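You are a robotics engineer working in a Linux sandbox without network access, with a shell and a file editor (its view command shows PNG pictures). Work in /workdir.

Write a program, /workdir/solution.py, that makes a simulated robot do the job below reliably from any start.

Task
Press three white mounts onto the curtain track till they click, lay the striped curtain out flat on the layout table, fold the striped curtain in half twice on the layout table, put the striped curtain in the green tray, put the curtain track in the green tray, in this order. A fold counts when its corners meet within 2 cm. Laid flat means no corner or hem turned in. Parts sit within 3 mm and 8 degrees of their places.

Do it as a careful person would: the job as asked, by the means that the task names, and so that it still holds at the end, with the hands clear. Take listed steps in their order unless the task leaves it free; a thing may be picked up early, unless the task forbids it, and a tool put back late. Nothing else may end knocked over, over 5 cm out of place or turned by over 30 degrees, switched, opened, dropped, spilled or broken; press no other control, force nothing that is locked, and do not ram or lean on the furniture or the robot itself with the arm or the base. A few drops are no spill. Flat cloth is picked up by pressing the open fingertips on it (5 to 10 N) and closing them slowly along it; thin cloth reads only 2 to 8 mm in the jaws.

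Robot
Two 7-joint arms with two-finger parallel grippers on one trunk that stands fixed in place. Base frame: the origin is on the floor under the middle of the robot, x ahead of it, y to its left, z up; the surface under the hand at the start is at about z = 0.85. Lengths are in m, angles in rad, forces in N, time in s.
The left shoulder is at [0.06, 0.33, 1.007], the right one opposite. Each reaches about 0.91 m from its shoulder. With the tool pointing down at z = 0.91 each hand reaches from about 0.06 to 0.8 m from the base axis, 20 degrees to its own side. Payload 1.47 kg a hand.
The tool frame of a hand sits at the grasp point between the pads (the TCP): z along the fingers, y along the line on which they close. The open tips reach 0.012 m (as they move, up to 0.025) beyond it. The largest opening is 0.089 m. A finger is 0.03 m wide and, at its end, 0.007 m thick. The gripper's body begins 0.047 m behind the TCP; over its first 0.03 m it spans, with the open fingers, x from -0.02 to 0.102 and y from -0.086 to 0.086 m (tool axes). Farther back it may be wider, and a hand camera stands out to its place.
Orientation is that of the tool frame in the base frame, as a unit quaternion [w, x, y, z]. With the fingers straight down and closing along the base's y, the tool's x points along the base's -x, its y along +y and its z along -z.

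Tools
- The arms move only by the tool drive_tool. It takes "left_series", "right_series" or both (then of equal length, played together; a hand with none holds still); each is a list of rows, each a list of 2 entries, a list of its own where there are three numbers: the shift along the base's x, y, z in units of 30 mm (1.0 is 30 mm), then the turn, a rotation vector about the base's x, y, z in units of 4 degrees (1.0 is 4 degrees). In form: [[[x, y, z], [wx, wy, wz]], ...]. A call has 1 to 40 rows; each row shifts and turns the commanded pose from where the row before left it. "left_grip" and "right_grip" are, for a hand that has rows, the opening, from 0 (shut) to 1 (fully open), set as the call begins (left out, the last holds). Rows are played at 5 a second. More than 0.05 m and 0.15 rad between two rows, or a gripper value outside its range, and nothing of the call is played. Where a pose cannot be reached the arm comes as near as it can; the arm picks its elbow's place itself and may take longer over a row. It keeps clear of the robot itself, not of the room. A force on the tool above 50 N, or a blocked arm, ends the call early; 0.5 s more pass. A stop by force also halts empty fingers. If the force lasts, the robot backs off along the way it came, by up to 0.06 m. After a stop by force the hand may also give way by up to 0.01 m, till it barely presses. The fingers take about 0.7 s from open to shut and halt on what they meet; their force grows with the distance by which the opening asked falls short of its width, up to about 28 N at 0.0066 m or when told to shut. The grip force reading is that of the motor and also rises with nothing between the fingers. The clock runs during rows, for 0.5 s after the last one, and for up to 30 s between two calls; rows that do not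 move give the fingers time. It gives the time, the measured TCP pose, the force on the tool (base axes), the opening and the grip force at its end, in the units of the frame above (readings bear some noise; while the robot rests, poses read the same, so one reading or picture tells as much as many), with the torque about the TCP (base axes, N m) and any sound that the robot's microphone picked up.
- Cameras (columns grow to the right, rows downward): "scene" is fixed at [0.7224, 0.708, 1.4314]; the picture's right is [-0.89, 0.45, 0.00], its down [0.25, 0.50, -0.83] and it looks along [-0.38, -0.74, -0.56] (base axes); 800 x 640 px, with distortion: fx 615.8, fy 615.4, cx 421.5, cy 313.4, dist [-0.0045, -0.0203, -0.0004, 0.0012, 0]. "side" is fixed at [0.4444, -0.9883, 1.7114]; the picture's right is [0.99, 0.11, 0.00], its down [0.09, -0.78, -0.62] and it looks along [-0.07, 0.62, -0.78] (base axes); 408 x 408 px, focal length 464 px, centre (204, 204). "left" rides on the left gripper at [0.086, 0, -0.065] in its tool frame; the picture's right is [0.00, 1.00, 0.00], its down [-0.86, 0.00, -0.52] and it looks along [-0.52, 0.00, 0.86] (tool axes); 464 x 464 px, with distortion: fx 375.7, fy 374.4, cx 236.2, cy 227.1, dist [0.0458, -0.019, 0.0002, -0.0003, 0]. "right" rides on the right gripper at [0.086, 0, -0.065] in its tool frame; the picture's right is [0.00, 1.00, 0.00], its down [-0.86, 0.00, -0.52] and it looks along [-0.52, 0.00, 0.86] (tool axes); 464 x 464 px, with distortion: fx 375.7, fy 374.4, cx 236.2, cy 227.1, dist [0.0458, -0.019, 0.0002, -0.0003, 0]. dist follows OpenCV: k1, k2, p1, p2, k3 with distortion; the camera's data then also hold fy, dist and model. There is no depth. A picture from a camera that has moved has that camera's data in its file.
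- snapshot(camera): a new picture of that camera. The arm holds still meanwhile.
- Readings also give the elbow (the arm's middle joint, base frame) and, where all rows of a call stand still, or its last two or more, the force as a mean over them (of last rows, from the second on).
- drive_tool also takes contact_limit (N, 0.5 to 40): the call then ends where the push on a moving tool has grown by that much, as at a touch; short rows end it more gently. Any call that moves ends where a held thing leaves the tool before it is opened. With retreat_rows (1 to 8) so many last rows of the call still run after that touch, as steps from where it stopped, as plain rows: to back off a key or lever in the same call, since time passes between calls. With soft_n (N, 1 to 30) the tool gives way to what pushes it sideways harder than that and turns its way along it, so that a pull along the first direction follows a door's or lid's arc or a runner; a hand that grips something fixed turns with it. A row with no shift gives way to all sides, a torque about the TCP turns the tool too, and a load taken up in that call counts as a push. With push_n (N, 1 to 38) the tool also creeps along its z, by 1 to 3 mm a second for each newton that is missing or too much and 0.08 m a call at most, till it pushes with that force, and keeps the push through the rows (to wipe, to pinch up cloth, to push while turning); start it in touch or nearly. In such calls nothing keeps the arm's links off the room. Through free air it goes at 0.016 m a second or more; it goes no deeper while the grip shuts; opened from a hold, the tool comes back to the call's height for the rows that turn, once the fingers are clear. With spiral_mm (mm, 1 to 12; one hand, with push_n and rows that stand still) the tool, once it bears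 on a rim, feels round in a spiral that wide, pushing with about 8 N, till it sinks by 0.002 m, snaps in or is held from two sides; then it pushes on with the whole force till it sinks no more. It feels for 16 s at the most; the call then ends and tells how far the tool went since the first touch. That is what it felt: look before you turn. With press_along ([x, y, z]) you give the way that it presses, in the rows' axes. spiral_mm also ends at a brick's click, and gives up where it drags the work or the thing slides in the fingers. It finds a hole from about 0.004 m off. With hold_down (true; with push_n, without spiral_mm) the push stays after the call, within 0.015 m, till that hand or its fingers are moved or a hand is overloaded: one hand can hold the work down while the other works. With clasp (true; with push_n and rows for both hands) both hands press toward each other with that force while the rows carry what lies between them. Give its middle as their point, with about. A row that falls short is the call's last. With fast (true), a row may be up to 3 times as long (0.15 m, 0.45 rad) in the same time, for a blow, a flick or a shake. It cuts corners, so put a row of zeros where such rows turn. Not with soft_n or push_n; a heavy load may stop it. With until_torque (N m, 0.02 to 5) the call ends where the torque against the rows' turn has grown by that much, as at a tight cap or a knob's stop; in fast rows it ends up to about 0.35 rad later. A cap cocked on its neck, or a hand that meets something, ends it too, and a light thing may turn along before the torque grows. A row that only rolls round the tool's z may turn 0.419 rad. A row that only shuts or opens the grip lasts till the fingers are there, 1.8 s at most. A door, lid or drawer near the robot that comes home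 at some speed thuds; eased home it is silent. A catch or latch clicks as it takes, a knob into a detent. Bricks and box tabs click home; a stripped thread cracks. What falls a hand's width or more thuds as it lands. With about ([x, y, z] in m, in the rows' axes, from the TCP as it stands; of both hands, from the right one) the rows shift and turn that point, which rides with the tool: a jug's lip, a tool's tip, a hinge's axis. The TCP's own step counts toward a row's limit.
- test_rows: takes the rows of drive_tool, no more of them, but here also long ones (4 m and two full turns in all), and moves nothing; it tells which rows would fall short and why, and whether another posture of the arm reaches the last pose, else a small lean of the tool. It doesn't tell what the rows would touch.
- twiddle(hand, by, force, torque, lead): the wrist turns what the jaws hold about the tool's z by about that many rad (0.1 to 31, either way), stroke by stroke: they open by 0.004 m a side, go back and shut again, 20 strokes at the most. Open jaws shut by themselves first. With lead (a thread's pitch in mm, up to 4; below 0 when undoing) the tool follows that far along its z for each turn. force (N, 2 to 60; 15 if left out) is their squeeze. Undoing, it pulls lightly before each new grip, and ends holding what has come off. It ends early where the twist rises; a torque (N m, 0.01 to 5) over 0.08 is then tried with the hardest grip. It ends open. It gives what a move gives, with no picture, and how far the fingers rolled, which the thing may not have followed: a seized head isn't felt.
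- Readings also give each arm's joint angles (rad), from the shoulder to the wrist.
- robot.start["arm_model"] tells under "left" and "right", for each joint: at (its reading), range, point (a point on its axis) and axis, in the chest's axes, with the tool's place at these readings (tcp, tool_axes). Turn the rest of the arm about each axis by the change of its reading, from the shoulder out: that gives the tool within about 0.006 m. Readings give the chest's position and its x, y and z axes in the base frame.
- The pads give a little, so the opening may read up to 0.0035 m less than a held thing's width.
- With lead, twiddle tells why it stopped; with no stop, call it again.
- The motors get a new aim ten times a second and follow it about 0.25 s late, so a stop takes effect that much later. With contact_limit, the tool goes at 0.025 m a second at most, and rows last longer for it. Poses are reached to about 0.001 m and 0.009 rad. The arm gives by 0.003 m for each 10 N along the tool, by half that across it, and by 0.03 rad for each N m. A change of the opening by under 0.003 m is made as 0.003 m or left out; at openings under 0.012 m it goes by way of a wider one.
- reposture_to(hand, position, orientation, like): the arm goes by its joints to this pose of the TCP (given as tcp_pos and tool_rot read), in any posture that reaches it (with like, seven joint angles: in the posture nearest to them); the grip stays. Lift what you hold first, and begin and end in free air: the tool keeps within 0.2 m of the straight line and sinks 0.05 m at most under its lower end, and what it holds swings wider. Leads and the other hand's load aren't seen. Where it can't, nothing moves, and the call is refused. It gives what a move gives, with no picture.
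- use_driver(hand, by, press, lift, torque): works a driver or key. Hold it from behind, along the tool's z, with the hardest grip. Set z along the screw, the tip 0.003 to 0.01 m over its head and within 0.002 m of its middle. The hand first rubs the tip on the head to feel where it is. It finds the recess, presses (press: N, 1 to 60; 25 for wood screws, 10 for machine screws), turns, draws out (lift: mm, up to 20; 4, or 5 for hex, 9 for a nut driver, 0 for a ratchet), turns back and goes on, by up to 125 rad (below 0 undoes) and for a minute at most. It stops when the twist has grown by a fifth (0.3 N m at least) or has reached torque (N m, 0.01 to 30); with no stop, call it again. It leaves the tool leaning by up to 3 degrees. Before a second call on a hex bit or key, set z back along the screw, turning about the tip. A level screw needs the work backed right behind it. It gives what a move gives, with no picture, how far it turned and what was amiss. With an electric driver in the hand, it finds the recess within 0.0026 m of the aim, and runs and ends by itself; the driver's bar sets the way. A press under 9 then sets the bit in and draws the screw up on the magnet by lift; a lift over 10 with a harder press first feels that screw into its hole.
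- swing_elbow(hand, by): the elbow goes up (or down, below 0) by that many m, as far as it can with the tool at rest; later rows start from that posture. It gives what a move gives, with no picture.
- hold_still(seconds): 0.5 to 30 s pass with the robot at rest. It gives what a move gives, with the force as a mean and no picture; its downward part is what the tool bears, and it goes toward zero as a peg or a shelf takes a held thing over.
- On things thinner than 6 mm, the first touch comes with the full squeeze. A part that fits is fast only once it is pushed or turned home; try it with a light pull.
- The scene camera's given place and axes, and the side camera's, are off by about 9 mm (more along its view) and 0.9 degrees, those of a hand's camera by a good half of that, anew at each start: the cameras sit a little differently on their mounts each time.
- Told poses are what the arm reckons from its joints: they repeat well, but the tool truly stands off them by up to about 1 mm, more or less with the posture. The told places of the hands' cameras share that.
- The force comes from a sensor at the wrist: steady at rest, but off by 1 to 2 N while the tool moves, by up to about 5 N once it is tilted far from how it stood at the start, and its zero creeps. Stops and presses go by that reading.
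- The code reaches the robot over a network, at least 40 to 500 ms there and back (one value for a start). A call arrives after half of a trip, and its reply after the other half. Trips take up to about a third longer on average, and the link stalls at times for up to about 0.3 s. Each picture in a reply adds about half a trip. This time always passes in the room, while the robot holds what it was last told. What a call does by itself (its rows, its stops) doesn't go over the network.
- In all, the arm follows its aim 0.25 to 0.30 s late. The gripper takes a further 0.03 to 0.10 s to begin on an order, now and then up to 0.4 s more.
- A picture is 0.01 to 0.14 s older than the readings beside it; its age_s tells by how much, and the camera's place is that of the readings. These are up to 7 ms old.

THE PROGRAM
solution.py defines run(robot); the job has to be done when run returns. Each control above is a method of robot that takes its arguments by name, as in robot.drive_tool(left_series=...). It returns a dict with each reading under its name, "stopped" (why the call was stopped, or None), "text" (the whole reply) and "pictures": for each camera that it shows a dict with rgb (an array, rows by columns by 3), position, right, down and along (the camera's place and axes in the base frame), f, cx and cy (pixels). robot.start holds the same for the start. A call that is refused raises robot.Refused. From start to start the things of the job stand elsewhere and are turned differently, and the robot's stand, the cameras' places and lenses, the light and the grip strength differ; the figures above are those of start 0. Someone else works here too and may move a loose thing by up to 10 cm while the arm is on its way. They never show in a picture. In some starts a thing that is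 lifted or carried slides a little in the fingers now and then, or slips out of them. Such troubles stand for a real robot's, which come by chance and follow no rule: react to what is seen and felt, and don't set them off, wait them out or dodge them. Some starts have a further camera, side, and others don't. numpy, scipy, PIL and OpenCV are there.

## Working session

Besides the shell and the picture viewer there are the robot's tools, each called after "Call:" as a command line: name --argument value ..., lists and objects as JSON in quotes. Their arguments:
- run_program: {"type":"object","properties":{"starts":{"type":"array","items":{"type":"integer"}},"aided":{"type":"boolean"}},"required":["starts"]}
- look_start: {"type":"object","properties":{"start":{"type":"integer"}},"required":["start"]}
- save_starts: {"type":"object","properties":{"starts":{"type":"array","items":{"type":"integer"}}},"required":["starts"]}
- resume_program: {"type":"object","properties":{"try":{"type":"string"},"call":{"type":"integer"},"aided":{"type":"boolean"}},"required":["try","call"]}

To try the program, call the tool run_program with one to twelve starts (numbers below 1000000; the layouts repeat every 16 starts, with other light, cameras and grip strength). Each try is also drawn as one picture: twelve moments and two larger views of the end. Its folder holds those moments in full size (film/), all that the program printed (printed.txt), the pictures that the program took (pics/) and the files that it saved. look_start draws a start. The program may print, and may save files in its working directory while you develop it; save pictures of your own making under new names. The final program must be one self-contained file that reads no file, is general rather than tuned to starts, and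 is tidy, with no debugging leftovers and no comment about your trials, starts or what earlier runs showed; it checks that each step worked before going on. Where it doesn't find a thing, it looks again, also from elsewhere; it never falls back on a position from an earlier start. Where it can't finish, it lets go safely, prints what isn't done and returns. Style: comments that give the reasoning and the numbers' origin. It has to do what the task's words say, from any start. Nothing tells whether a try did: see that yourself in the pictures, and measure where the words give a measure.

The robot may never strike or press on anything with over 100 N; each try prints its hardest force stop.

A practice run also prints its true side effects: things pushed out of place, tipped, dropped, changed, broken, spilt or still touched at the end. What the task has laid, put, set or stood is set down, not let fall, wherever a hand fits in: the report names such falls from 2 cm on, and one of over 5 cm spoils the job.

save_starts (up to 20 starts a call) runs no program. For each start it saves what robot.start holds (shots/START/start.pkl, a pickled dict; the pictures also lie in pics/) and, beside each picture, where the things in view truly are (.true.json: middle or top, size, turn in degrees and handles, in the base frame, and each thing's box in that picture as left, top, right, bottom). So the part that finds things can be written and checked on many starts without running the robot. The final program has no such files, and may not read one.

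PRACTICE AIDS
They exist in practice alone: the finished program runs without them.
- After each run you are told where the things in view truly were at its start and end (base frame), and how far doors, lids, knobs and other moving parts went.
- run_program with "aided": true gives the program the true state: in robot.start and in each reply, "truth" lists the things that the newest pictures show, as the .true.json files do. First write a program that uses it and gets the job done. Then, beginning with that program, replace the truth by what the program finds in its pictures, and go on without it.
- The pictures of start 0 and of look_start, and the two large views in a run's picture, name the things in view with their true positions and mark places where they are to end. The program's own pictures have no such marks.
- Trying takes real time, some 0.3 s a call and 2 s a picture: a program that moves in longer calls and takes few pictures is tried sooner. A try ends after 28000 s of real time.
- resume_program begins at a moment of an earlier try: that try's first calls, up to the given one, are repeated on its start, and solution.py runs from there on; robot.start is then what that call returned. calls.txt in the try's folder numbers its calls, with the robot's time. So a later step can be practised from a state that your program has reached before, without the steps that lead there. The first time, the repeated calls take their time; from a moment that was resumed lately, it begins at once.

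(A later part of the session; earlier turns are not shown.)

```bash
cd /workdir; cat prog/30_parts.py
```

```text
# ---------------------------------------------------------------------------------- finding parts

def ring(centre, radius, count=16):
    angles = np.arange(count) * 2 * PI / count
    return centre + radius * np.stack([np.cos(angles), np.sin(angles)], -1)


def dark_dots(plan, least):
    """Centres of the small dark spots on a grey or white ground, the darkest first."""
    dots = plan.blurred(plan.light, 0.005) - plan.blurred(plan.light, 0.0015)
    dots[plan.blurred(plan.grey, 0.005) < 0.65] = 0
    tops = np.argwhere((dots > least) & (dots == cv2.dilate(dots, np.ones((7, 7))))
                       & (plan.distance(~plan.seen) > 0.004))
    found = []
    for row, col in sorted(tops, key=lambda top: -dots[tuple(top)]):
        if row > 0 and col > 0:
            found.append(plan.place(peak(dots[row - 1:row + 2, col - 1:col + 2])[0]
                                    + (row - 1, col - 1)))
    return found


def find_mounts(pictures, near, span, floor=TABLE):
    """Mounts that stand upright on `floor`: an evenly white disc with a dark dot in its middle.

    The dashes on the curtains' tape are oblong and paler (0.5 under their ground at most, the
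    dots 0.6 and more), and the paint spots on the table have no dot. A quarter of the disc may
    be hidden, as under the edge of the curtain.
    """
    plan = Plan(pictures, floor + MOUNT_HEIGHT, 0.001, near, span)
    found = []
    for dot in dark_dots(plan, 0.1):
        face = np.median(plan.sample(plan.light, ring(dot, 0.006)))
        depth = face - plan.sample(plan.light, dot)
        rim = ring(dot, 0.01)
        even = (plan.sample(plan.grey, rim) > 0.6) & (abs(plan.sample(plan.light, rim) - face) < 0.15)
        oblong = np.ptp(plan.sample(plan.light, ring(dot, 0.003))) > 0.35 * depth
        if depth > 0.5 and not oblong and even.mean() > 0.65:
            found.append(dot)
    return found


@dataclass
class Track:
    centre: np.ndarray
    angle: float

    def along(self, distance):
        return self.centre + np.multiply.outer(distance, unit(self.angle))

    def stud(self, number):
        """Studs are numbered -1, 0 and 1."""
        return self.along(number * STUD_PITCH)

    def outline(self):
        return self.along(np.linspace(-0.5, 0.5, 27) * TRACK_LENGTH)


def find_track(pictures, near, span):
    """The track: a grey bar with bare wood along both sides, which the curtains' tape lacks."""
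    plan = Plan(pictures, TRACK_TOP, 0.003, near, span)
    offsets = (np.stack(np.indices((105, 105)), -1) - 52) * plan.cell
    best = (0, None)
    for angle in np.arange(0, PI, PI / 60):
        inside = abs(offsets @ unit(angle)) < 0.47 * TRACK_LENGTH
        across = offsets @ normal(unit(angle))
        mean = lambda image, kernel: cv2.filter2D(image.astype(np.float32), -1, kernel / kernel.sum(),
                                                  borderType=cv2.BORDER_CONSTANT)
        sides = [mean(plan.wood, inside & (abs(across - v) < 0.003)) for v in (-0.02, 0.02)]
        index, score = peak(mean(plan.grey, inside & (abs(across) < 0.005))
                            + 0.4 * np.minimum(*sides))
        if score > best[0]:
            best = score, Track(plan.place(index), angle)
    return refine_track(pictures, best[1], 0.05) if best[0] > 0.8 else None


def refine_track(pictures, guess, slack):
    """Fit the track's long edges and the inner edges of its black end caps, starting from a
    guess that may be `slack` off lengthwise. None if it is not there; one end in view is enough."""
    track = fit_track_edges(pictures, guess, 0.45 * TRACK_LENGTH)
    if track is None:
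        return None
    plan = Plan(pictures, TRACK_TOP, 0.0005, track.centre, (0.18 + slack, 0.005), track.angle)
    seen = plan.seen.all(1)
    light = np.where(seen, plan.light.mean(1), np.nan)
    spots = plan.middle[0] + np.arange(-slack, slack, plan.cell) / plan.cell
    read = lambda u: np.interp(spots + u / plan.cell, np.arange(len(light)), light)
    cap = TRACK_LENGTH / 2 - 0.006          # the caps are 6 mm long
    step = sum(np.nan_to_num(read(end * (cap - 0.002)) - read(end * (cap + 0.002)))
               * np.nan_to_num(read(end * (cap + 0.003)) < -0.35) for end in (-1, 1))
    index, contrast = peak(step)
    return Track(track.along(index[0] * plan.cell - slack), track.angle) if contrast > 0.3 else None


def fit_track_edges(pictures, guess, half_length):
    """Shift and turn a stretch of track across its length so that its top face fits."""
    plan = Plan(pictures, TRACK_TOP, 0.0005, guess.centre, (half_length, 0.03), guess.angle)
    grey, light = plan.blurred(plan.grey, 0.0005), plan.blurred(plan.light, 0.0005)
    cells = lambda v: int(round(v / plan.cell))
    read = lambda image, v: np.roll(image, -cells(v), 1)
    edge, fit = TRACK_WIDTH / 2, 0
    for side in (-1, 1):
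        inner, outer = side * (edge - 0.001), side * (edge + 0.001)
        # The side face that shows in slanted views may be grey too, but it is darker.
        fit = fit + (read(grey, inner) - read(grey, outer) + 0.5 * read(grey, side * 0.005)
                     + 0.5 * np.minimum(abs(read(light, inner) - read(light, outer)), 0.6)) \
            * read(plan.distance(~plan.seen) > 0.002, outer)
    rows = np.flatnonzero(plan.seen[:, plan.middle[1]])[::4]
    if len(rows) < 20:
        return None
    u = (rows - rows.mean()) * plan.cell
    shifts, slopes = np.arange(-0.012, 0.012, plan.cell), np.arange(-0.1, 0.1, 0.002)
    cols = plan.middle[1] + (shifts[:, None, None] + slopes[:, None] * u) / plan.cell
    scores = fit[rows, np.clip(cols.round().astype(int), 0, fit.shape[1] - 1)].mean(-1)
    (shift, slope), score = peak(scores)
    if score < 1.2:
        return None
    slope = slopes[0] + slope * 0.002
    shift = shifts[0] + shift * plan.cell + slope * (plan.middle[0] - rows.mean()) * plan.cell
    return Track(guess.centre + shift * normal(unit(guess.angle)), guess.angle + slope)


def find_stud(picture, track, number):
    """A bare stud, from close by and from across the track. The track's edges give its place
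    one way; the other way it is the only thing on the plain metal with two edges its width apart."""
    stretch = fit_track_edges([picture], Track(track.stud(number), track.angle), 0.03)
    if stretch is None:
        return None
    plan = Plan([picture], TRACK_TOP, 0.00025, stretch.centre, (0.025, 0.02), stretch.angle)
    slope = np.minimum(abs(np.gradient(plan.blurred(plan.light, 0.0003), axis=0)) / plan.cell, 250)
    # Seen at a slant, the stud leans away from the camera; follow both flanks up its height.
    lean = (stretch.centre - picture.position[:2]) / (picture.position[2] - TRACK_TOP - STUD_HEIGHT)
    flank = normal(lean / norm(lean)) * STUD_WIDTH / 2
    offsets = np.arange(-0.008, 0.008, plan.cell)
    axis = stretch.along(offsets)[:, None] + np.linspace(0, STUD_HEIGHT, 12)[:, None] * lean
    flanks = [plan.sample(slope, axis + side * flank).mean(1) for side in (-1, 1)]
    outside = [plan.sample(slope, axis + side * 1.6 * flank).mean(1) for side in (-1, 1)]
    index, score = peak(np.sqrt(flanks[0] * flanks[1]) - np.mean(outside, 0))
    return stretch.along(offsets[0] + index[0] * plan.cell) if score > 20 else None


def find_held_mount(picture, below_tcp):
    """The dot of the mount in the jaws, if its top is still that far under the TCP."""
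    plan = Plan([picture], picture.tool.p[2] - below_tcp, 0.0005, picture.tool.p, 0.02)
    dots = plan.blurred(plan.light, 0.004) - plan.blurred(plan.light, 0.0012)
    dots[plan.distance(~plan.seen) < 0.006] = 0
    index, contrast = peak(dots)
    return plan.place(index) if contrast > 0.15 else None


def green(plan):
    return plan.opened((plan.red < -0.45) & (plan.yellow > -0.1), 0.01)


def find_tray(pictures, near):
    """Middle of the green tray and the direction of its long side, if it is wholly in view."""
    plan = Plan(pictures, TRAY_RIM, 0.002, near, 0.36)
    cells = np.argwhere(largest(green(plan)))
    if len(cells) < 100:
        return None
    corners = plan.place(cv2.boxPoints(cv2.minAreaRect(cells.astype(np.float32))))
    long, short = sorted(np.diff(corners[:3], axis=0), key=norm, reverse=True)
    if abs(np.array([norm(long), norm(short)]) - TRAY_SIZE).max() > 0.025:
        return None
    return corners.mean(0), heading(long * np.sign(long[0]))
```

```bash
cd /workdir; cat prog/40_cloth.py prog/50_arms.py
```

```text
# ---------------------------------------------------------------------------------- seeing the curtain

def orange(plan):
    """Body and hem of the striped curtain; the red swatch is much less yellow."""
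    return plan.opened((plan.red > 0.17) & (plan.yellow > -0.05), 0.003)


def line_through(points):
    middle = points.mean(0)
    direction = np.linalg.svd(points - middle, full_matrices=False)[2][0]
    return middle, direction * np.sign(direction @ (points[-1] - points[0]) + 1e-12)


def crossing(a, b):
    """Where two lines (point, direction) meet."""
    return a[0] + a[1] * ((b[0] - a[0]) @ normal(b[1])) / (a[1] @ normal(b[1]) + 1e-12)


@dataclass
class Corner:
    """A real corner of the curtain, with the directions in which its two edges leave it."""
    xy: np.ndarray
    edges: list
    tape: int = None        # which of the two edges carries the tape


class Cloth:
    """The striped curtain from above: orange with cream stripes, a white tape along one edge
    and a dark hem along the other three. An edge that shows neither is a fold."""

    def __init__(self, pictures, near, table):
        self.plan = plan = Plan(pictures, TABLE + 0.002, 0.001, near, (0.42, 0.5))
        # Closing by 20 mm bridges the cream stripes, by 45 mm the tape as well.
        core = largest(plan.closed(orange(plan), 0.02))
        self.found = core.sum() * plan.cell ** 2 > 0.004
        if not self.found:
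            return
        close_by = plan.distance(core) < 0.035
        coloured = orange(plan) & close_by
        white = (plan.pale > 0.5) & (plan.grey > 0) & (plan.light > -0.6) & close_by \
            & (plan.closed(coloured, 0.045) | ~table.marked(plan.xy))
        self.tape = plan.opened(plan.closed(white, 0.003), 0.014)   # too wide for a stripe
        # The hem's hue, (G - B) / (R - B), is 0.09 under the body's and its light 0.35 under.
        red, blue = np.exp(plan.red + 0.17), np.exp(-plan.yellow - 0.27)
        hue = (1 - blue) / np.maximum(red - blue, 1e-3)
        hue, light = (image - np.percentile(image[coloured], 55) for image in (hue, plan.light))
        self.hem = plan.opened(coloured & (hue < -0.01) & (hue / 0.09 + light / 0.35 < -1), 0.005)
        # A 3 mm strip of the body shows outside the tape, whose corners the opening has rounded.
        fringe = (plan.distance(self.tape) < 0.006) & (white | (plan.red > 0.08))
        body = largest(plan.closed(core | coloured | self.tape | fringe, 0.016))
        border = max(cv2.findContours(body.astype(np.uint8), cv2.RETR_EXTERNAL,
                                      cv2.CHAIN_APPROX_NONE)[0], key=len)
        self.body = cv2.fillPoly(np.zeros(body.shape, np.uint8), [border], 1) > 0
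        self.tape &= self.body
        self.hem &= self.body
        self.centre = plan.xy[self.body].mean(0)
        self.whole = plan.distance(~plan.seen)[self.body].min() > 0.003
        # The outline in steps of 1 mm, running anticlockwise.
        points = plan.place(border[:, 0, ::-1])
        if cv2.contourArea(points.astype(np.float32), oriented=True) < 0:
            points = points[::-1]
        run = np.cumsum(norm(points - np.roll(points, 1, 0)))
        self.outline = np.stack([np.interp(np.arange(0, run[-1], 0.001), run, c) for c in points.T], -1)

    def stretch(self, start, first, last):
        """Outline points from `first` to `last` mm on from the point numbered `start`."""
        return self.outline[(start + np.linspace(first, last, abs(last - first) + 1).astype(int))
                            % len(self.outline)]

    def share(self, mask, points):
        return self.plan.sample(mask, points).mean()

    def corners(self):
        """The curtain's real corners on the outline: about square, with hem or tape on both edges."""
        ahead, behind = (np.roll(self.outline, n, 0) - self.outline for n in (-30, 30))
        angle = np.arctan2(ahead[:, 0] * behind[:, 1] - ahead[:, 1] * behind[:, 0],
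                           (ahead * behind).sum(1)) % (2 * PI)
        sharpest = np.min([np.roll(angle, n) for n in range(-20, 21)], 0)
        found = []
        for i in np.flatnonzero((angle == sharpest) & (angle < 2.1) & (angle > 1.0)):
            lines = [line_through(self.stretch(i, 5 * way, 36 * way)) for way in (1, -1)]
            xy, edges = crossing(*lines), [line[1] for line in lines]
            if norm(xy - self.outline[i]) > 0.012 or abs(edges[0] @ edges[1]) > 0.45:
                continue
            # Look at the middle of the hem (14 mm wide or more) and of the tape (3 to 25 mm in).
            inside = lambda way, first, last, depth: self.stretch(i, first * way, last * way) \
                + depth * way * normal(edges[way < 0])
            hem = [self.share(self.hem, inside(way, 28, 48, 0.007)) > 0.6 for way in (1, -1)]
            tape = [self.share(self.tape, inside(way, 10, 48, 0.013)) > 0.7 for way in (1, -1)]
            if all(hem) and self.share(self.hem, xy + 0.01 * sum(edges)) > 0.5:
                found.append(Corner(xy, edges))
            found += [Corner(xy, edges, k) for k in (0, 1) if tape[k] and hem[1 - k]]
        return found

    def tape_ends(self):
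        """Points on the visible tape 15 mm from its two ends, the right one first."""
        points = self.plan.xy[self.tape]
        if len(points) < 200:
            return None
        middle, direction = line_through(points)
        along = (points - middle) @ direction * np.sign(direction[1] + 1e-9)
        ends = [points[abs(along - limit) < 0.03] for limit in (along.min(), along.max())]
        return [end[norm(end - np.median(end, axis=0)).argmin()] for end in ends]

    def quadrangle(self):
        """The corners, anticlockwise, of four straight sides fitted to the outline, and the
        outline's largest distance from those sides."""
        box = cv2.boxPoints(cv2.minAreaRect(self.outline.astype(np.float32))).astype(float)
        box = box[np.argsort([heading(c - box.mean(0)) for c in box])]
        for _ in range(2):
            sides = [(a, (b - a) / norm(b - a)) for a, b in zip(box, np.roll(box, -1, 0))]
            off = np.array([abs((self.outline - a) @ normal(d)) for a, d in sides])
            own = [self.outline[off.argmin(0) == k] for k in range(4)]
            if min(map(len, own)) < 20:
                return box, np.inf
            lines = [line_through(points) for points in own]
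            box = np.array([crossing(lines[k - 1], lines[k]) for k in range(4)])
        return box, off.min(0).max()

    def edging(self, a, b):
        """How much of the worst 5 cm of the side from a to b (anticlockwise) shows hem or tape."""
        along = np.arange(0.01, norm(b - a) - 0.01, 0.002)[:, None] * (b - a) / norm(b - a) + a
        inward = normal(b - a) / norm(b - a)
        shows = np.max([self.plan.sample(self.hem | self.tape, along + depth * inward)
                        for depth in (0.007, 0.013)], 0)
        return np.convolve(shows, np.ones(25) / 25, 'valid').min() if len(shows) > 25 else 0

    def flaw(self):
        """How far, in m, the curtain is from a flat rectangle of its size; infinite if an edge
        or corner is turned in."""
        box, ragged = self.quadrangle()
        following = np.roll(box, -1, 0)
        if not self.whole or ragged > 0.03 or len(self.corners()) < 4 \
                or min(self.edging(a, b) for a, b in zip(box, following)) < 0.7:
            return np.inf
        sides = norm(following - box)
        size = np.roll([CLOTH_LONG, CLOTH_SHORT] * 2, int(sides[1] > sides[0]))
        skew = abs(norm(box[0] - box[2]) - norm(box[1] - box[3])) / 2
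        return max(abs(sides - size).max(), skew, ragged)


class Table:
    """What lies on the table that is no part of the job, from a view of all of it."""

    def __init__(self, pictures):
        self.plan = plan = Plan(pictures, TABLE, 0.002, (0.5, 0), (0.42, 0.8))
        curtain = plan.distance(largest(plan.closed(orange(plan), 0.02)))
        other = plan.seen & ~plan.wood & (curtain > 0.035)
        # The paint spots are flat and at most 5 cm across, so they are in nobody's way.
        things = plan.opened(other & (plan.grey < 0.1), 0.012) | plan.opened(other, 0.06)
        self.marks = plan.distance(plan.seen & (plan.pale > 0.4) & (curtain > 0.035)) < 0.004
        self.clearance = plan.distance(things)
        self.to_curtain = curtain
        wood = plan.xy[plan.opened(plan.wood, 0.02) & (abs(plan.xy[..., 1]) < 0.3)]
        self.edge = np.percentile(wood[:, 0], 0.5)      # x of the table's near edge

    def marked(self, xy):
        return self.plan.sample(self.marks, xy) > 0.5

    def room(self, xy):
        """The least distance of these points from other things and from the table's edge."""
        return min(self.plan.sample(self.clearance, xy).min(), np.min(xy[..., 0]) - self.edge)


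# ---------------------------------------------------------------------------------- moving

PARK = {hand: Pose([0.33, 0.45 * SIDE[hand], 1.1], PI) for hand in HANDS}
CLEAR = 0.965       # TCP height at which the fingertips pass over the heaped curtain (7 cm high)


def overhead(xy, z):
    """The pose whose camera, set at 0.54 rad to the fingers, looks straight down on xy."""
    return Pose([xy[0] - 0.04, xy[1], z], PI, (0.54, 0))


class Arms:
    """The robot, moved by poses instead of rows, with calibrated pictures."""

    def __init__(self, robot):
        self.robot, self.readings = robot, robot.start
        self.errors = {hand: np.zeros(6) for hand in HANDS}
        self.clicks = 0         # mounts heard to snap on, less those heard to pop off

    def call(self, control, **arguments):
        """Work a control; returns why it was stopped, or None."""
        reply = getattr(self.robot, control)(**arguments)
        for line in reply['text'].splitlines():
            if 'heard:' in line:
                self.clicks += line.count('snap') - line.count('pop')
        self.readings = {**self.readings, **reply}
        return reply['stopped']

    def pose(self, hand):
        p = self.readings[f'{hand}_tcp_pos']
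        axes = Rotation.from_quat(np.roll(self.readings[f'{hand}_tool_rot'], -1)).as_matrix()
        slant = max(norm(axes[:2, 2]), 1e-9)
        lean = axes[:2, 2] / slant * math.atan2(slant, -axes[2, 2])
        yaw = -heading((Pose(p, 0, lean).axes().T @ axes)[:, 0])
        # The last joint tells in which turn the yaw lies.
        rough = azimuth(hand, p) + SIDE[hand] * (self.readings[f'{hand}_joint angles'][6] + PI)
        return Pose(p, rough + wrap(yaw - rough), lean)

    def width(self, hand):
        return self.readings[f'{hand}_grip_width']

    def holds(self, hand, least, most):
        return least < self.width(hand) < most and self.readings[f'{hand}_grip_force'] > 12

    def look(self, hand):
        self.call('snapshot', camera=hand)
        return Picture(self.readings['pictures'][hand], self.pose(hand), self.width(hand),
                       self.errors[hand])

    def move(self, paths, opening=None, step=0.04, turn=0.13, rest=0, **options):
        """Lead one or both hands through their poses, in rows of at most `step` and `turn`,
        and add `rest` rows that stand still. Returns why it was stopped, or None."""
        legs = {hand: [self.pose(hand)] + (path if isinstance(path, list) else [path])
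                for hand, path in paths.items()}
        rows = {hand: [] for hand in paths}
        for stage in zip(*(zip(poses, poses[1:]) for poses in legs.values())):
            count = math.ceil(max(max(norm(b.p - a.p) / step, 1e-6,
                                      math.hypot(b.yaw - a.yaw, norm(b.lean - a.lean)) / turn)
                                  for a, b in stage))
            for hand, (a, b) in zip(legs, stage):
                poses = [a.toward(b, i / count) for i in range(count + 1)]
                for old, new in zip(poses, poses[1:]):
                    spin = Rotation.from_matrix(new.axes() @ old.axes().T).as_rotvec(degrees=True)
                    rows[hand].append([((new.p - old.p) / 0.03).tolist(), (spin / 4).tolist()])
        for hand in rows:
            rows[hand] += [[[0, 0, 0], [0, 0, 0]]] * rest
            if opening is not None:
                options[f'{hand}_grip'] = opening / OPEN
        for first in range(0, len(rows[hand]), 40):
            series = {f'{hand}_series': rows[hand][first:first + 40] for hand in rows}
            stopped = self.call('drive_tool', **series, **options)
            if stopped:
                return stopped
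        return None

    def stay(self, hands, opening=None, rest=1, **options):
        """Work the jaws or press without moving."""
        return self.move({hand: [] for hand in hands}, opening, rest=rest, **options)

    def arrived(self, goals, within):
        return all(norm(self.pose(hand).p - goal.p) < within
                   and abs(wrap(self.pose(hand).yaw - goal.yaw)) < 0.1 for hand, goal in goals.items())

    def settle(self, goals, within):
        """Move to the goals and take out what the arms fall short by."""
        for _ in range(3):
            if self.arrived(goals, within):
                break
            self.move(goals, rest=1)
        return self.arrived(goals, within)

    def rise(self, z=CLEAR):
        low = {hand: self.pose(hand).z(z) for hand in HANDS if self.pose(hand).p[2] < z - 0.005}
        if low:
            self.move(low)

    def travel(self, goals, opening=OPEN):
        """Take empty hands up, across and down to their goals; a hand without one makes room."""
        ends = {hand: legal(hand, goals.get(hand, PARK[hand])) for hand in HANDS}
        self.rise()
        self.move({hand: end.z(max(end.p[2], CLEAR)) for hand, end in ends.items()}, opening,
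                  step=0.07, turn=0.28, rest=1, fast=True)
        for hand in HANDS:
            self.unwind(hand, ends[hand])
        return self.settle({hand: ends[hand] for hand in goals}, 0.004)

    def unwind(self, hand, pose):
        """Bring the elbow back above the line from shoulder to wrist. Left to itself it drifts
        round the shoulder, till it hangs low over the table or the first joint is at its limit."""
        if abs(self.readings[f'{hand}_joint angles'][2]) < 1.1:
            return
        # On the way the tool may sink by 0.05 m.
        here, pose = self.pose(hand), pose.z(max(pose.p[2], CLEAR + 0.04))
        if here.p[2] < CLEAR + 0.035:
            self.move({hand: here.z(pose.p[2])})
        turn = azimuth(hand, pose.p)
        try:
            self.call('reposture_to', hand=hand, position=pose.p.tolist(),
                      orientation=np.roll(Rotation.from_matrix(pose.axes()).as_quat(), 1).tolist(),
                      like=[-SIDE[hand] * turn, 0, 0, 1.8, 0, 1.2, SIDE[hand] * (pose.yaw - turn) - PI])
        except self.robot.Refused:
            self.call('swing_elbow', hand=hand, by=0.15)

    def calibrate(self):
        """Look at the bare middle of the table from several sides and heights."""
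        shots = [(hand, self.look(hand)) for hand in HANDS]
        for view in (lambda side: Pose([0.5, 0.16 * side, 0.99], 0.0),
                     lambda side: Pose([0.52, 0.16 * side, 0.99], PI),
                     lambda side: overhead((0.52, 0.2 * side), 1.25)):
            self.travel({hand: view(SIDE[hand]) for hand in HANDS})
            shots += [(hand, self.look(hand)) for hand in HANDS]
        self.errors = camera_errors(shots)

    def survey(self, attempt=0):
        """Both cameras' pictures of the table, each attempt from another place."""
        x, y = [(0.52, 0.27), (0.6, 0.2), (0.44, 0.36), (0.56, 0.4)][attempt % 4]
        self.travel({hand: overhead((x, y * SIDE[hand]), 1.26) for hand in HANDS})
        return [self.look(hand) for hand in HANDS]
```

```bash
cd /workdir; cat prog/60_track.py
```

```text
# ---------------------------------------------------------------------------------- track and mounts

MOUNT_GRIP = TABLE + 0.029      # TCP height: the fingertips end 5 mm above the mount's foot
TRACK_GRIP = TABLE + 0.0285     # here they end 4 mm above the table
LIFT = 0.042                    # clears mounts and the tray's rim, yet a slip does no harm
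JAWS = 0.042                    # opening on the way down to a part: 8 mm of play a side or more
PITCHES = (0, 0.2, -0.2, 0.35, -0.35, 0.5, -0.5)    # tilting the fingers outward adds reach


def fingers(pose, opening=JAWS):
    """Points on the outline of the two fingertips."""
    ahead = unit(pose.yaw)
    return np.array([pose.p[:2] + side * (opening / 2 + out) * normal(ahead) + along * ahead
                     for side in (-1, 1) for out in (0, 0.008) for along in (-0.015, 0, 0.015)])


def pitched(point, yaw, pitch, depth):
    """The pose, tilted about the closing line, that has `point` that deep beyond the TCP."""
    return Pose(point, yaw, pitch * unit(yaw)).drawn_back(depth)


def grid(xs, ys):
    return [np.array([x, y]) for x in xs for y in ys]


class Scene:
    """Track, mounts and free room, as one survey shows them."""

    def __init__(self, pictures, mistaken=()):
        self.table = Table(pictures)
        self.track = find_track(pictures, (0.55, 0.0), (0.38, 0.65))
        self.loose, self.bare = [], []
        for picture in pictures:
            for xy in find_mounts([picture], picture.position, 0.34):
                if all(norm(xy - other) > 0.015 for other in self.loose + list(mistaken)):
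                    self.loose.append(xy)
        for number in (-1, 0, 1) if self.track else ():
            stud = self.track.stud(number)
            self.loose = [xy for xy in self.loose if norm(xy - stud) > 0.015]
            if not any(norm(xy - stud) < 0.008 for picture in pictures
                       for xy in find_mounts([picture], stud, 0.04, TRACK_TOP)):
                self.bare.append(number)

    def room(self, points, mount=None, track=True):
        """The least distance of the points from anything but that mount (and the track)."""
        gaps = [self.table.room(points), self.table.plan.sample(self.table.to_curtain, points).min()]
        gaps += [norm(points - xy).min() - MOUNT_HEAD / 2 for xy in self.loose if xy is not mount]
        if track:
            gaps.append(norm(points[:, None] - self.track.outline()).min() - MOUNT_HEAD / 2)
        return min(gaps)

    def way(self, start, end):
        """A point by way of which something carried low gets round the curtain."""
        def cost(via):
            line = np.concatenate([np.linspace(start, via, 20), np.linspace(via, end, 20)])
            gap = self.table.plan.sample(self.table.to_curtain, line)
            return norm(via - start) + norm(end - via) + np.maximum(0.06 - gap, 0).sum()
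        return min([(start + end) / 2] + grid(np.arange(0.4, 0.65, 0.04), np.arange(-0.2, 0.4, 0.04)),
                   key=cost)


class TrackWork:
    """Everything that is done with the track and its mounts."""

    def __init__(self, arms):
        self.arms = arms
        self.mistaken = []      # spots that looked like a mount only from afar
        self.misses = 0

    def survey(self):
        """A scene with the track and all three mounts in it, or as many as can be found."""
        scenes = []
        for attempt in range(4):
            scene = Scene(self.arms.survey(attempt), self.mistaken)
            if scene.track:
                scenes.append(scene)
                if len(scene.loose) >= len(scene.bare):
                    return scene
        if not scenes:
            raise GiveUp('the track is nowhere to be seen')
        return max(scenes, key=lambda scene: len(scene.loose) - len(scene.bare))

    def fit_mounts(self):
        for _ in range(16):
            scene = self.survey()
            if not scene.bare and self.arms.clicks >= 3:
                return scene
            if not self.workable(scene.track):
                self.move_track(scene, self.work_place(scene))
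            elif not scene.bare:
                self.press_all(scene.track)
            elif scene.loose:
                self.fit_one(scene)
            else:
                raise GiveUp('a mount is nowhere to be seen')
        raise GiveUp('not all mounts have clicked')

    @staticmethod
    def workable(track, spare=0.008):
        """Whether either hand gets above every stud with its fingers upright."""
        return all(reach_room(hand, Pose(at_height(track.stud(number), 0.93), 0)) > spare
                   for hand in HANDS for number in (-1, 1))

    def work_place(self, scene):
        places = [Track(xy, angle) for xy in grid(np.arange(0.38, 0.6, 0.02), np.arange(-0.12, 0.1, 0.03))
                  for angle in np.arange(0, PI, PI / 12)]
        return max((place for place in places if self.workable(place, 0.02)),
                   key=lambda place: min(scene.room(place.outline(), track=False), 0.06)
                   - 0.01 * norm(place.centre - scene.track.centre))

    # -- carrying

    def put_down(self, hand, pose):
        """Lower what the hand holds till it stands, let go and lift the hand clear."""
        self.arms.move({hand: pose.up(0.008)})
        self.arms.move({hand: pose.up(-0.008)}, contact_limit=4)
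        self.let_go(hand)

    def let_go(self, hand):
        self.arms.stay([hand], JAWS)
        self.arms.move({hand: self.arms.pose(hand).drawn_back(0.05)})

    def take(self, hand, pose, width):
        """Go down round a part and shut the jaws; True if they hold something of that width."""
        arms = self.arms
        arms.settle({hand: pose.drawn_back(0.035)}, 0.001)
        if not arms.move({hand: pose}, JAWS, contact_limit=6):
            arms.stay([hand], 0)
            if arms.holds(hand, width - 0.002, width + 0.001):
                return True
        self.let_go(hand)
        return False

    def carry(self, hand, path, width):
        """False if the part has slipped out on the way."""
        self.arms.move({hand: path}, step=0.03)
        return self.arms.holds(hand, width - 0.003, width + 0.002)

    def track_grasps(self, scene, place, floor):
        """All ways (cost, hand, offset, yaw, pitch, pose at the end) to move the track there."""
        for hand in HANDS:
            for yaw in (scene.track.angle, scene.track.angle + PI):
                # Between two studs, and as near the middle as may be, so that it hangs level.
                for offset in (-0.075, -0.038, 0.038, 0.075):
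                    for pitch in PITCHES:
                        grasp = legal(hand, self.track_grasp(scene.track.centre, offset, yaw, pitch))
                        cramped = max(0.01 - scene.room(fingers(grasp), track=False), 0)
                        for turned in (place.angle, place.angle + PI):
                            end = self.track_grasp(place.centre, offset, turned, pitch)
                            end = legal(hand, end.up(floor - TABLE))
                            if feasible(hand, grasp.up(LIFT), end.up(LIFT)):
                                cost = 10 * abs(offset) + abs(pitch) + 100 * cramped \
                                    + 0.1 * abs(end.yaw - grasp.yaw)
                                yield cost, hand, offset, yaw, pitch, end

    @staticmethod
    def track_grasp(centre, offset, yaw, pitch):
        # A tilted fingertip dips by half its width times the tilt.
        tip = at_height(centre + offset * unit(yaw), TRACK_GRIP - TIP + 0.015 * abs(pitch))
        return pitched(tip, yaw, pitch, TIP)

    def move_track(self, scene, place, floor=TABLE):
        """Try once to move the track to a place; the next look tells whether that worked."""
        arms = self.arms
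        ways = sorted(self.track_grasps(scene, place, floor), key=lambda way: way[0])
        if not ways:
            raise GiveUp('the track is out of reach')
        _, hand, offset, yaw, pitch, end = ways[0]
        arms.travel({hand: self.track_grasp(scene.track.centre, offset, yaw, pitch).drawn_back(0.08)},
                    JAWS)
        track = refine_track([arms.look(hand)], Track(scene.track.centre, yaw), 0.02)
        if track is None:
            return
        grasp = legal(hand, self.track_grasp(track.centre, offset, track.angle, pitch))
        if self.take(hand, grasp, TRACK_WIDTH) \
                and self.carry(hand, [grasp.up(LIFT), end.z(grasp.p[2] + LIFT)], TRACK_WIDTH):
            self.put_down(hand, end)

    def park_track(self):
        """Get the finished track out of the curtain's way, beyond the tray; returns the table."""
        for _ in range(6):
            scene = self.fit_mounts()
            if scene.track.outline()[:, 1].max() < -0.23:
                return scene.table
            places = [Track(xy, angle) for xy in grid(np.arange(0.5, 0.75, 0.01), (-0.41,))
                      for angle in (PI / 2 - 0.2, PI / 2, PI / 2 + 0.2)]
            self.move_track(scene, max(places, key=lambda place: -0.01 * place.centre[0]
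                                       + min(scene.room(place.outline(), track=False), 0.06)))
        raise GiveUp('the track could not be moved out of the way')

    # -- mounts

    def mount_grasps(self, scene):
        """All ways (cost, hand, mount, pose) to take a loose mount."""
        for mount in scene.loose:
            for yaw in np.arange(0, 2 * PI, PI / 12):
                for pitch in PITCHES:
                    pose = pitched(at_height(mount, MOUNT_GRIP - 0.011), yaw, pitch, 0.011)
                    cramped = max(0.012 - scene.room(fingers(pose), mount), 0)
                    for hand in HANDS:
                        if feasible(hand, pose.up(LIFT)):
                            cost = 2 * abs(pitch) + 100 * cramped - 0.1 * yaw_room(hand, pose) \
                                + norm(mount - SHOULDER[hand][:2])
                            yield cost, hand, mount, legal(hand, pose)

    def fit_one(self, scene):
        """Try once to fit a mount, or first to bring it where it can be taken upright."""
        arms = self.arms
        ways = sorted(self.mount_grasps(scene), key=lambda way: way[0])
        if not ways:
            raise GiveUp('a mount is out of reach')
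        _, hand, mount, grasp = ways[min(3 * self.misses, len(ways) - 1)]
        arms.travel({hand: grasp.drawn_back(0.055)}, JAWS)
        seen = [xy for xy in find_mounts([arms.look(hand)], mount, 0.04) if norm(xy - mount) < 0.012]
        if not seen:
            self.mistaken = self.mistaken[-1:] + [mount]
            return
        grasp = grasp.at(grasp.p + at_height(seen[0] - mount, 0))
        if not self.take(hand, grasp, MOUNT_HEAD):
            self.misses += 1
            return
        self.misses = 0
        grasp = arms.pose(hand)
        if norm(grasp.lean) > 0.1 or not self.seat(scene, hand, grasp):
            if arms.holds(hand, MOUNT_HEAD - 0.004, MOUNT_HEAD + 0.004):
                self.stand_mount(scene, hand, mount, grasp)

    def stand_mount(self, scene, hand, mount, grasp):
        """Set the held mount on a free spot where it is easy to take."""
        here = self.arms.pose(hand)
        spot = max(grid(np.arange(0.4, 0.64, 0.02), np.arange(-0.1, 0.3, 0.02) * SIDE[hand]),
                   key=lambda xy: min(scene.room(xy[None], mount), 0.06) - 0.02 * norm(xy - here.p[:2])
                   + min(reach_room(hand, Pose(at_height(xy, 0.93), 0)), 0.04))
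        end = here.at(at_height(spot, grasp.p[2]))
        if self.carry(hand, [here.z(grasp.p[2] + LIFT), end.up(LIFT)], MOUNT_HEAD):
            self.put_down(hand, end)

    def seat(self, scene, hand, grasp):
        """Put the held mount on a bare stud and press it; False if the stud was not found."""
        arms, track = self.arms, scene.track
        below_tcp = grasp.p[2] - TABLE - MOUNT_HEIGHT
        held = find_held_mount(arms.look(hand), below_tcp)
        # Hover across the track and 25 mm past the stud, so that the camera sees it.
        hovers = [(number, legal(hand, Pose(at_height(track.stud(number) + 0.025 * unit(yaw),
                                                      grasp.p[2] + LIFT), yaw)))
                  for number in scene.bare for yaw in (track.angle - PI / 2, track.angle + PI / 2)]
        number, hover = max(hovers, key=lambda way: min(yaw_room(hand, way[1]), 0.8)
                            + min(reach_room(hand, way[1]), 0.02) * 30
                            - 0.05 * abs(way[1].yaw - grasp.yaw))
        via = grasp.toward(hover, 0.5).at(at_height(scene.way(grasp.p[:2], hover.p[:2]), hover.p[2]))
        if held is None or not self.carry(hand, [grasp.up(LIFT), via, hover], MOUNT_HEAD):
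            return False
        arms.settle({hand: hover}, 0.002)
        picture = arms.look(hand)
        stud, dot, hover = find_stud(picture, track, number), find_held_mount(picture, below_tcp), \
            picture.tool
        if stud is None or dot is None:
            return False
        in_jaws = lambda xy, pose: at_height(xy - pose.p[:2], 0) @ pose.axes()
        if norm(in_jaws(dot, hover) - in_jaws(held, grasp)) > 0.0015:
            return False        # it has slid, and one picture cannot tell which way
        home = Pose(at_height(hover.p[:2] + stud - dot, grasp.p[2] + TRACK_TOP - TABLE), hover.yaw)
        arms.move({hand: home.z(hover.p[2])})
        arms.settle({hand: home.up(STUD_HEIGHT + 0.003)}, 0.0004)
        self.press(hand, home)
        self.let_go(hand)
        return True

    def press(self, hand, home):
        arms, clicks = self.arms, self.arms.clicks
        arms.move({hand: home.up(0.001)}, contact_limit=4)
        if arms.pose(hand).p[2] > home.p[2] + 0.005:
            arms.stay([hand], push_n=25, spiral_mm=4)
        for force in (25, 35):
            if arms.clicks == clicks:
                arms.stay([hand], rest=5, push_n=force)

    def press_all(self, track):
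        """Press the mounts that sit on the studs with shut fingertips till all have clicked."""
        arms = self.arms
        for number in (-1, 0, 1):
            if arms.clicks < 3:
                hand = 'left' if track.stud(number)[1] > 0 else 'right'
                top = Pose(at_height(track.stud(number), TRACK_TOP + MOUNT_HEIGHT + TIP), PI)
                arms.travel({hand: top.up(0.015)}, 0)
                arms.move({hand: legal(hand, top)}, contact_limit=4)
                arms.stay([hand], rest=5, push_n=30)
        arms.clicks = max(arms.clicks, 3)       # what takes 30 N without a sound is home already

    def into_tray(self, place):
        """Lay the track at its place in the tray."""
        for _ in range(6):
            scene = Scene(look_at_tray(self.arms))
            if scene.track is None:
                scene = self.survey()
            if norm(scene.track.centre - place.centre) < 0.03:
                return
            self.move_track(scene, place, TRAY_FLOOR)
        raise GiveUp('the track is not in the tray')


def look_at_tray(arms):
    arms.travel({'right': overhead((0.46, -0.48), 1.3)})
    return [arms.look('right')]
```

```bash
cd /workdir; cat prog/70_curtain.py prog/80_run.py
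```

```text
# ---------------------------------------------------------------------------------- the curtain

PINCH_Z = TABLE + 0.029     # the fingertips are just above flat cloth
STRADDLE = 0.04             # opening for a pinch: one finger on the cloth, one on the bare table
BITE = 0.01                 # how far inside both edges a corner is pinched
DRAG = 0.014                # the finger on the cloth draws the whole curtain this far along
FLAP = 0.028                # a corner that is let go lies down this far ahead of the fingertips
FLAP_OUT = 0.009            # and this far to the outside
PLY = 0.002                 # height of a layer of cloth


def corner_pinch(corner, along, other):
    """A pinch across the corner whose edges leave it in these two directions. Only a small
    triangle then stands in the jaws, and the hem between two such pinches cannot flop over."""
    return Pose(at_height(corner + BITE * (along + other), PINCH_Z), heading(along - other))


def half_turned(pose):
    return replace(pose, yaw=pose.yaw + PI)


@dataclass
class Edge:
    """An edge held by both corners. The jaws stay parallel to cloth that hangs, and turn by an
    eighth either way to follow the corners' diagonals when it trails."""
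    middle: np.ndarray      # between the two TCPs
    direction: float        # from the right hand to the left
    gap: float
    trail: float            # 1: the cloth lies to the left of that direction, -1: right, 0: hangs

    def pose(self, hand, turns=0):
        """`turns` counts the half turns by which the hand differs from having its camera outside."""
        side = SIDE[hand]
        return Pose(self.middle + at_height(side * self.gap / 2 * unit(self.direction), 0),
                    self.direction + PI * (side > 0) + side * self.trail * PI / 4 + PI * turns)

    def turns(self, hand, yaw):
        return round((yaw - self.pose(hand).yaw) / PI)

    def toward(self, other, t):
        return Edge(*(a + t * (b - a) for a, b in zip(vars(self).values(), vars(other).values())))


class CurtainWork:
    """Laying out, folding and stowing the striped curtain."""

    def __init__(self, arms, table):
        self.arms, self.table = arms, table
        self.near = table.plan.xy[table.to_curtain == 0].mean(0)
        self.turns = {}

    def look(self):
        """The curtain from above, with the hands clear of it."""
        for attempt in range(4):
            self.arms.travel({'left': overhead((min(self.near[0] - 0.08, 0.46), self.near[1]), 1.33)})
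            cloth = Cloth([self.arms.look('left')], self.near, self.table)
            if not cloth.found:
                cloth = Cloth(self.arms.survey(attempt), (0.5, 0), self.table)
            if cloth.found:
                self.near = cloth.centre
                if cloth.whole or attempt:
                    return cloth
        raise GiveUp('the curtain is nowhere to be seen')

    def holding(self, hands):
        return all(self.arms.holds(hand, 0.0006, 0.02) for hand in hands)

    def pinch(self, poses, opening=STRADDLE):
        """Take the cloth at these poses; if a hand gets none, all let go."""
        arms = self.arms
        if not arms.travel({hand: pose.z(0.945) for hand, pose in poses.items()}, opening):
            return False
        arms.move({hand: legal(hand, pose) for hand, pose in poses.items()}, step=0.03)
        arms.stay(poses, rest=2, push_n=7)
        arms.stay(poses, 0, rest=4, push_n=7)
        if not self.holding(poses):
            self.release(poses)
            return False
        return True

    def release(self, hands, opening=0.03):
        self.arms.stay(hands, opening)
        self.arms.rise()

    def lead(self, paths, **options):
        """Move the held cloth; if it slips from a hand, lower it and let go."""
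        self.arms.move(paths, step=0.03, **options)
        if self.holding(paths):
            return True
        self.arms.move({hand: self.arms.pose(hand).z(PINCH_Z + 0.02) for hand in paths})
        self.release(paths)
        return False

    def through(self, *edges):
        return {hand: [edge.pose(hand, self.turns[hand]) for edge in edges] for hand in HANDS}

    def held_edge(self, trail):
        left, right = (self.arms.pose(hand).p for hand in HANDS)
        return Edge((left + right) / 2, heading(left - right), norm((left - right)[:2]), trail)

    def smooth_out(self, edge):
        """Let go of an edge and brush both corners flat with the fingers that were behind them."""
        self.arms.stay(HANDS, 0.02)
        ahead = at_height(-edge.trail * normal(unit(edge.direction)), 0)
        self.arms.move(self.through(replace(edge, middle=edge.middle + 0.028 * ahead,
                                            gap=edge.gap + 0.056)), step=0.01)
        self.arms.rise()

    # -- laying out

    def lay_flat(self):
        for _ in range(10):
            cloth = self.look()
            if cloth.flaw() < 0.015:
                return cloth
            plans = list(self.lay_plans(cloth))
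            if plans:
                self.lay(*min(plans, key=lambda plan: plan[0])[1:])
            else:
                self.drag(cloth)
        raise GiveUp('the curtain is not flat')

    def drag(self, cloth):
        """Draw the heap out by the right end of its tape, which frees the two left corners."""
        ends = cloth.tape_ends()
        start = ends[0] if ends else cloth.centre
        goal = np.array([min(self.table.edge + 0.29, 0.46), -0.18])
        if start[1] < -0.1:
            start, goal = ends[1] if ends else start, np.array([0.5, 0.3])
        pose = Pose(at_height(start, PINCH_Z), PI / 2)
        if self.pinch({'left': pose}, 0.035):
            here = self.arms.pose('left')
            if self.lead({'left': [here.z(0.905), here.at(at_height(goal, 0.905))]}):
                self.release(['left'])

    @staticmethod
    def edges(cloth):
        """Edges by which the curtain might be lifted: (cost, ends, length). Each end is a
        pinch and the direction in which the edge leaves it."""
        corners = cloth.corners()
        for i, a in enumerate(corners):
            for b in corners[:i]:
                gap = norm(b.xy - a.xy)
                toward = (b.xy - a.xy) / gap
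                ka, kb = np.argmax(np.array(a.edges) @ toward), np.argmax(np.array(b.edges) @ -toward)
                bent = 2 - a.edges[ka] @ toward + b.edges[kb] @ toward
                tapes = (a.tape is not None) + (b.tape is not None)
                length = CLOTH_SHORT if tapes == 1 else CLOTH_LONG
                fits = all(c.tape is None or (c.tape == k) == (tapes == 2) for c, k in ((a, ka), (b, kb)))
                if fits and 0.14 < gap < length + 0.025 and bent < 1:
                    yield bent, [(corner_pinch(c.xy, c.edges[k], c.edges[1 - k]), heading(c.edges[k]))
                                 for c, k in ((a, ka), (b, kb))], length
        ends = cloth.tape_ends()
        if ends and norm(ends[1] - ends[0]) > 0.25:
            along = heading(ends[1] - ends[0])
            yield 2, [(Pose(at_height(xy, PINCH_Z), along + k * PI), along + k * PI)
                      for k, xy in enumerate(ends)], CLOTH_LONG

    def lay_plans(self, cloth):
        """Ways (cost, pinches, half turns of the hands, edge length) that both arms can manage."""
        for cost, ends, length in self.edges(cloth):
            for pair in (dict(zip(HANDS, ends)), dict(zip(HANDS, ends[::-1]))):
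                turn = wrap(PI / 2 - heading(pair['left'][0].p - pair['right'][0].p))
                hanging, poses, turns = Edge(np.array([0.4, 0, 0.9]), PI / 2, length, 0), {}, {}
                for hand, (pose, along) in pair.items():
                    # The edge has to end up running straight across to the other hand.
                    change = wrap(along - pose.yaw) + turn + wrap(-SIDE[hand] * PI / 2 - along - turn)
                    for option in (half_turned(pose), pose):
                        start = legal(hand, option)
                        count = hanging.turns(hand, start.yaw + change)
                        end = hanging.pose(hand, count)
                        if feasible(hand, start, end) and abs(legal(hand, end).yaw - end.yaw) < 1:
                            poses[hand], turns[hand] = start, count
                if len(turns) == 2 and abs(turn) < 1.9:
                    yield cost + 0.2 * abs(turn), poses, turns, length

    def lay(self, poses, turns, length):
        """Lift the curtain by an edge till it hangs free, pull that edge straight, and draw it
        forward and down so that the rest trails out flat behind."""
        arms, drop, self.turns = self.arms, CLOTH_LONG + CLOTH_SHORT - length, turns
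        far = min(self.table.edge + 0.09, 0.28) + drop
        near, top = max(far - drop - 0.09, 0.22), TABLE + drop + 0.03
        edge = lambda x, z, trail=0: Edge(np.array([x, 0, z]), PI / 2, gap, trail)
        if not self.pinch(poses):
            return
        gap = max(min(self.held_edge(0).gap, length - 4 * BITE) - 0.01, 0.2)
        paths = self.through(edge(near + 0.06, top - 0.05), edge(near, top))
        if not self.lead({hand: [arms.pose(hand).z(0.95)] + paths[hand] for hand in HANDS}):
            return
        gap = length
        arms.move(self.through(edge(near, top)), contact_limit=3)
        gap = self.held_edge(0).gap - 0.004
        arms.move(self.through(edge(near, top)), rest=2)
        end = edge(far - FLAP, TABLE + TIP + 0.003 + PLY, 1)
        if self.lead(self.through(edge(far - 0.14, 0.93, 0.5), end)):
            self.smooth_out(end)
        self.near = np.array([far - drop / 2, 0])

    # -- folding

    @staticmethod
    def sides(cloth):
        """The near and the far corners, each by hand, and the directions left and away."""
        box = cloth.quadrangle()[0]
        first = np.argmin([(a + b)[0] for a, b in zip(box, np.roll(box, -1, 0))])
        near_left, near_right, far_right, far_left = np.roll(box, -first, 0)
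        left = near_left + far_left - near_right - far_right
        left /= norm(left)
        return dict(zip(HANDS, (near_left, near_right))), dict(zip(HANDS, (far_left, far_right))), \
            left, -normal(left)

    def take_far_edge(self, cloth, inward=()):
        """Pinch the two far corners; the hands named have their cameras toward the other hand."""
        _, far, left, away = self.sides(cloth)
        poses = {hand: corner_pinch(far[hand], -SIDE[hand] * left, -away) for hand in HANDS}
        if not self.pinch({**poses, **{hand: half_turned(poses[hand]) for hand in inward}}):
            return None
        edge = self.held_edge(1)
        self.turns = {hand: edge.turns(hand, self.arms.pose(hand).yaw) for hand in HANDS}
        return edge

    def fold(self, cloth, layers):
        """Bring the two far corners over onto the near ones."""
        near, far, left, away = self.sides(cloth)
        start = self.take_far_edge(cloth)
        if start is None:
            return
        across = near['left'] - near['right']
        end = Edge(at_height(sum(near.values()) / 2 + (DRAG + FLAP) * away,
                             TABLE + TIP + 0.005 + 2 * layers * PLY),
                   heading(across), norm(across) - 2 * FLAP_OUT, -1)
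        end.gap = min(end.gap, start.gap + 0.008)
        # The arc is 0.4 of the length high: at a half, the lower part would be lifted too.
        height = 0.4 * norm(far['left'] - near['left'])
        arc = [start.toward(end, (1 - math.cos(t)) / 2) for t in np.linspace(0, PI, 11)]
        for edge, t in zip(arc, np.linspace(0, PI, 11)):
            edge.middle[2] += height * math.sin(t)
        if self.lead(self.through(*arc[1:])):
            self.smooth_out(end)
        self.near = (3 * sum(near.values()) + sum(far.values())) / 8

    def turn(self, cloth):
        """Lift the once folded curtain by its fold and lay it down turned by 65 degrees, so that
        the second fold too can be made from far to near with the hands side by side."""
        near, far, _, away = self.sides(cloth)
        start = self.take_far_edge(cloth, ['right'])
        if start is None:
            return
        depth, direction = norm(far['left'] - near['left']), 0.44
        way, top = -normal(unit(direction)), TABLE + depth + 0.03
        self.near = np.array([max(self.table.edge + 0.06 + start.gap / 2, 0.46), 0.07])
        edge = lambda ahead, z, trail: Edge(at_height(self.near + ahead * way, z), direction, start.gap, trail)
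        lifted = replace(start, middle=at_height(start.middle[:2] - depth / 2 * away, top), trail=0)
        end = edge(depth / 2 - FLAP, TABLE + TIP + 0.004 + 2 * PLY, 1)
        swing = [lifted.toward(edge(-depth / 2 - 0.04, top, 0), t) for t in np.linspace(0, 1, 6)]
        if self.lead(self.through(*swing, edge(0, 0.915, 0.6), end)):
            self.smooth_out(end)

    def fold_twice(self, cloth):
        self.fold(cloth, 1)
        self.turn(self.look())
        self.fold(self.look(), 2)
        return self.look()

    def into_tray(self, cloth):
        arms = self.arms
        tray = find_tray(look_at_tray(arms), (0.46, -0.48))
        if tray is None:
            raise GiveUp('the tray is nowhere to be seen')
        centre, angle = tray
        near, far, left, away = self.sides(cloth)
        edge = (near['right'] + far['right']) / 2
        pose = Pose(at_height(edge + 0.008 * left, PINCH_Z), heading(-away))
        across = normal(unit(angle))
        if self.pinch({'right': pose}):
            start = arms.pose('right')
            at = lambda v, z: Pose(at_height(centre + v * across, z), start.yaw + wrap(angle - heading(away)))
            if self.lead({'right': [start.up(0.05), at(0.17, 0.95), at(-0.03, 0.93), at(-0.095, TRAY_FLOOR + 0.03)]}):
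                self.release(['right'], 0.04)
        return Track(centre + 0.105 * across, angle)


# ---------------------------------------------------------------------------------- the job

def run(robot):
    arms = Arms(robot)
    try:
        arms.calibrate()
        track = TrackWork(arms)
        curtain = CurtainWork(arms, track.park_track())
        place = curtain.into_tray(curtain.fold_twice(curtain.lay_flat()))
        track.into_tray(place)
        print('Done.')
    except GiveUp as trouble:
        print(f'Not done: {trouble}.')
    arms.travel({})
```

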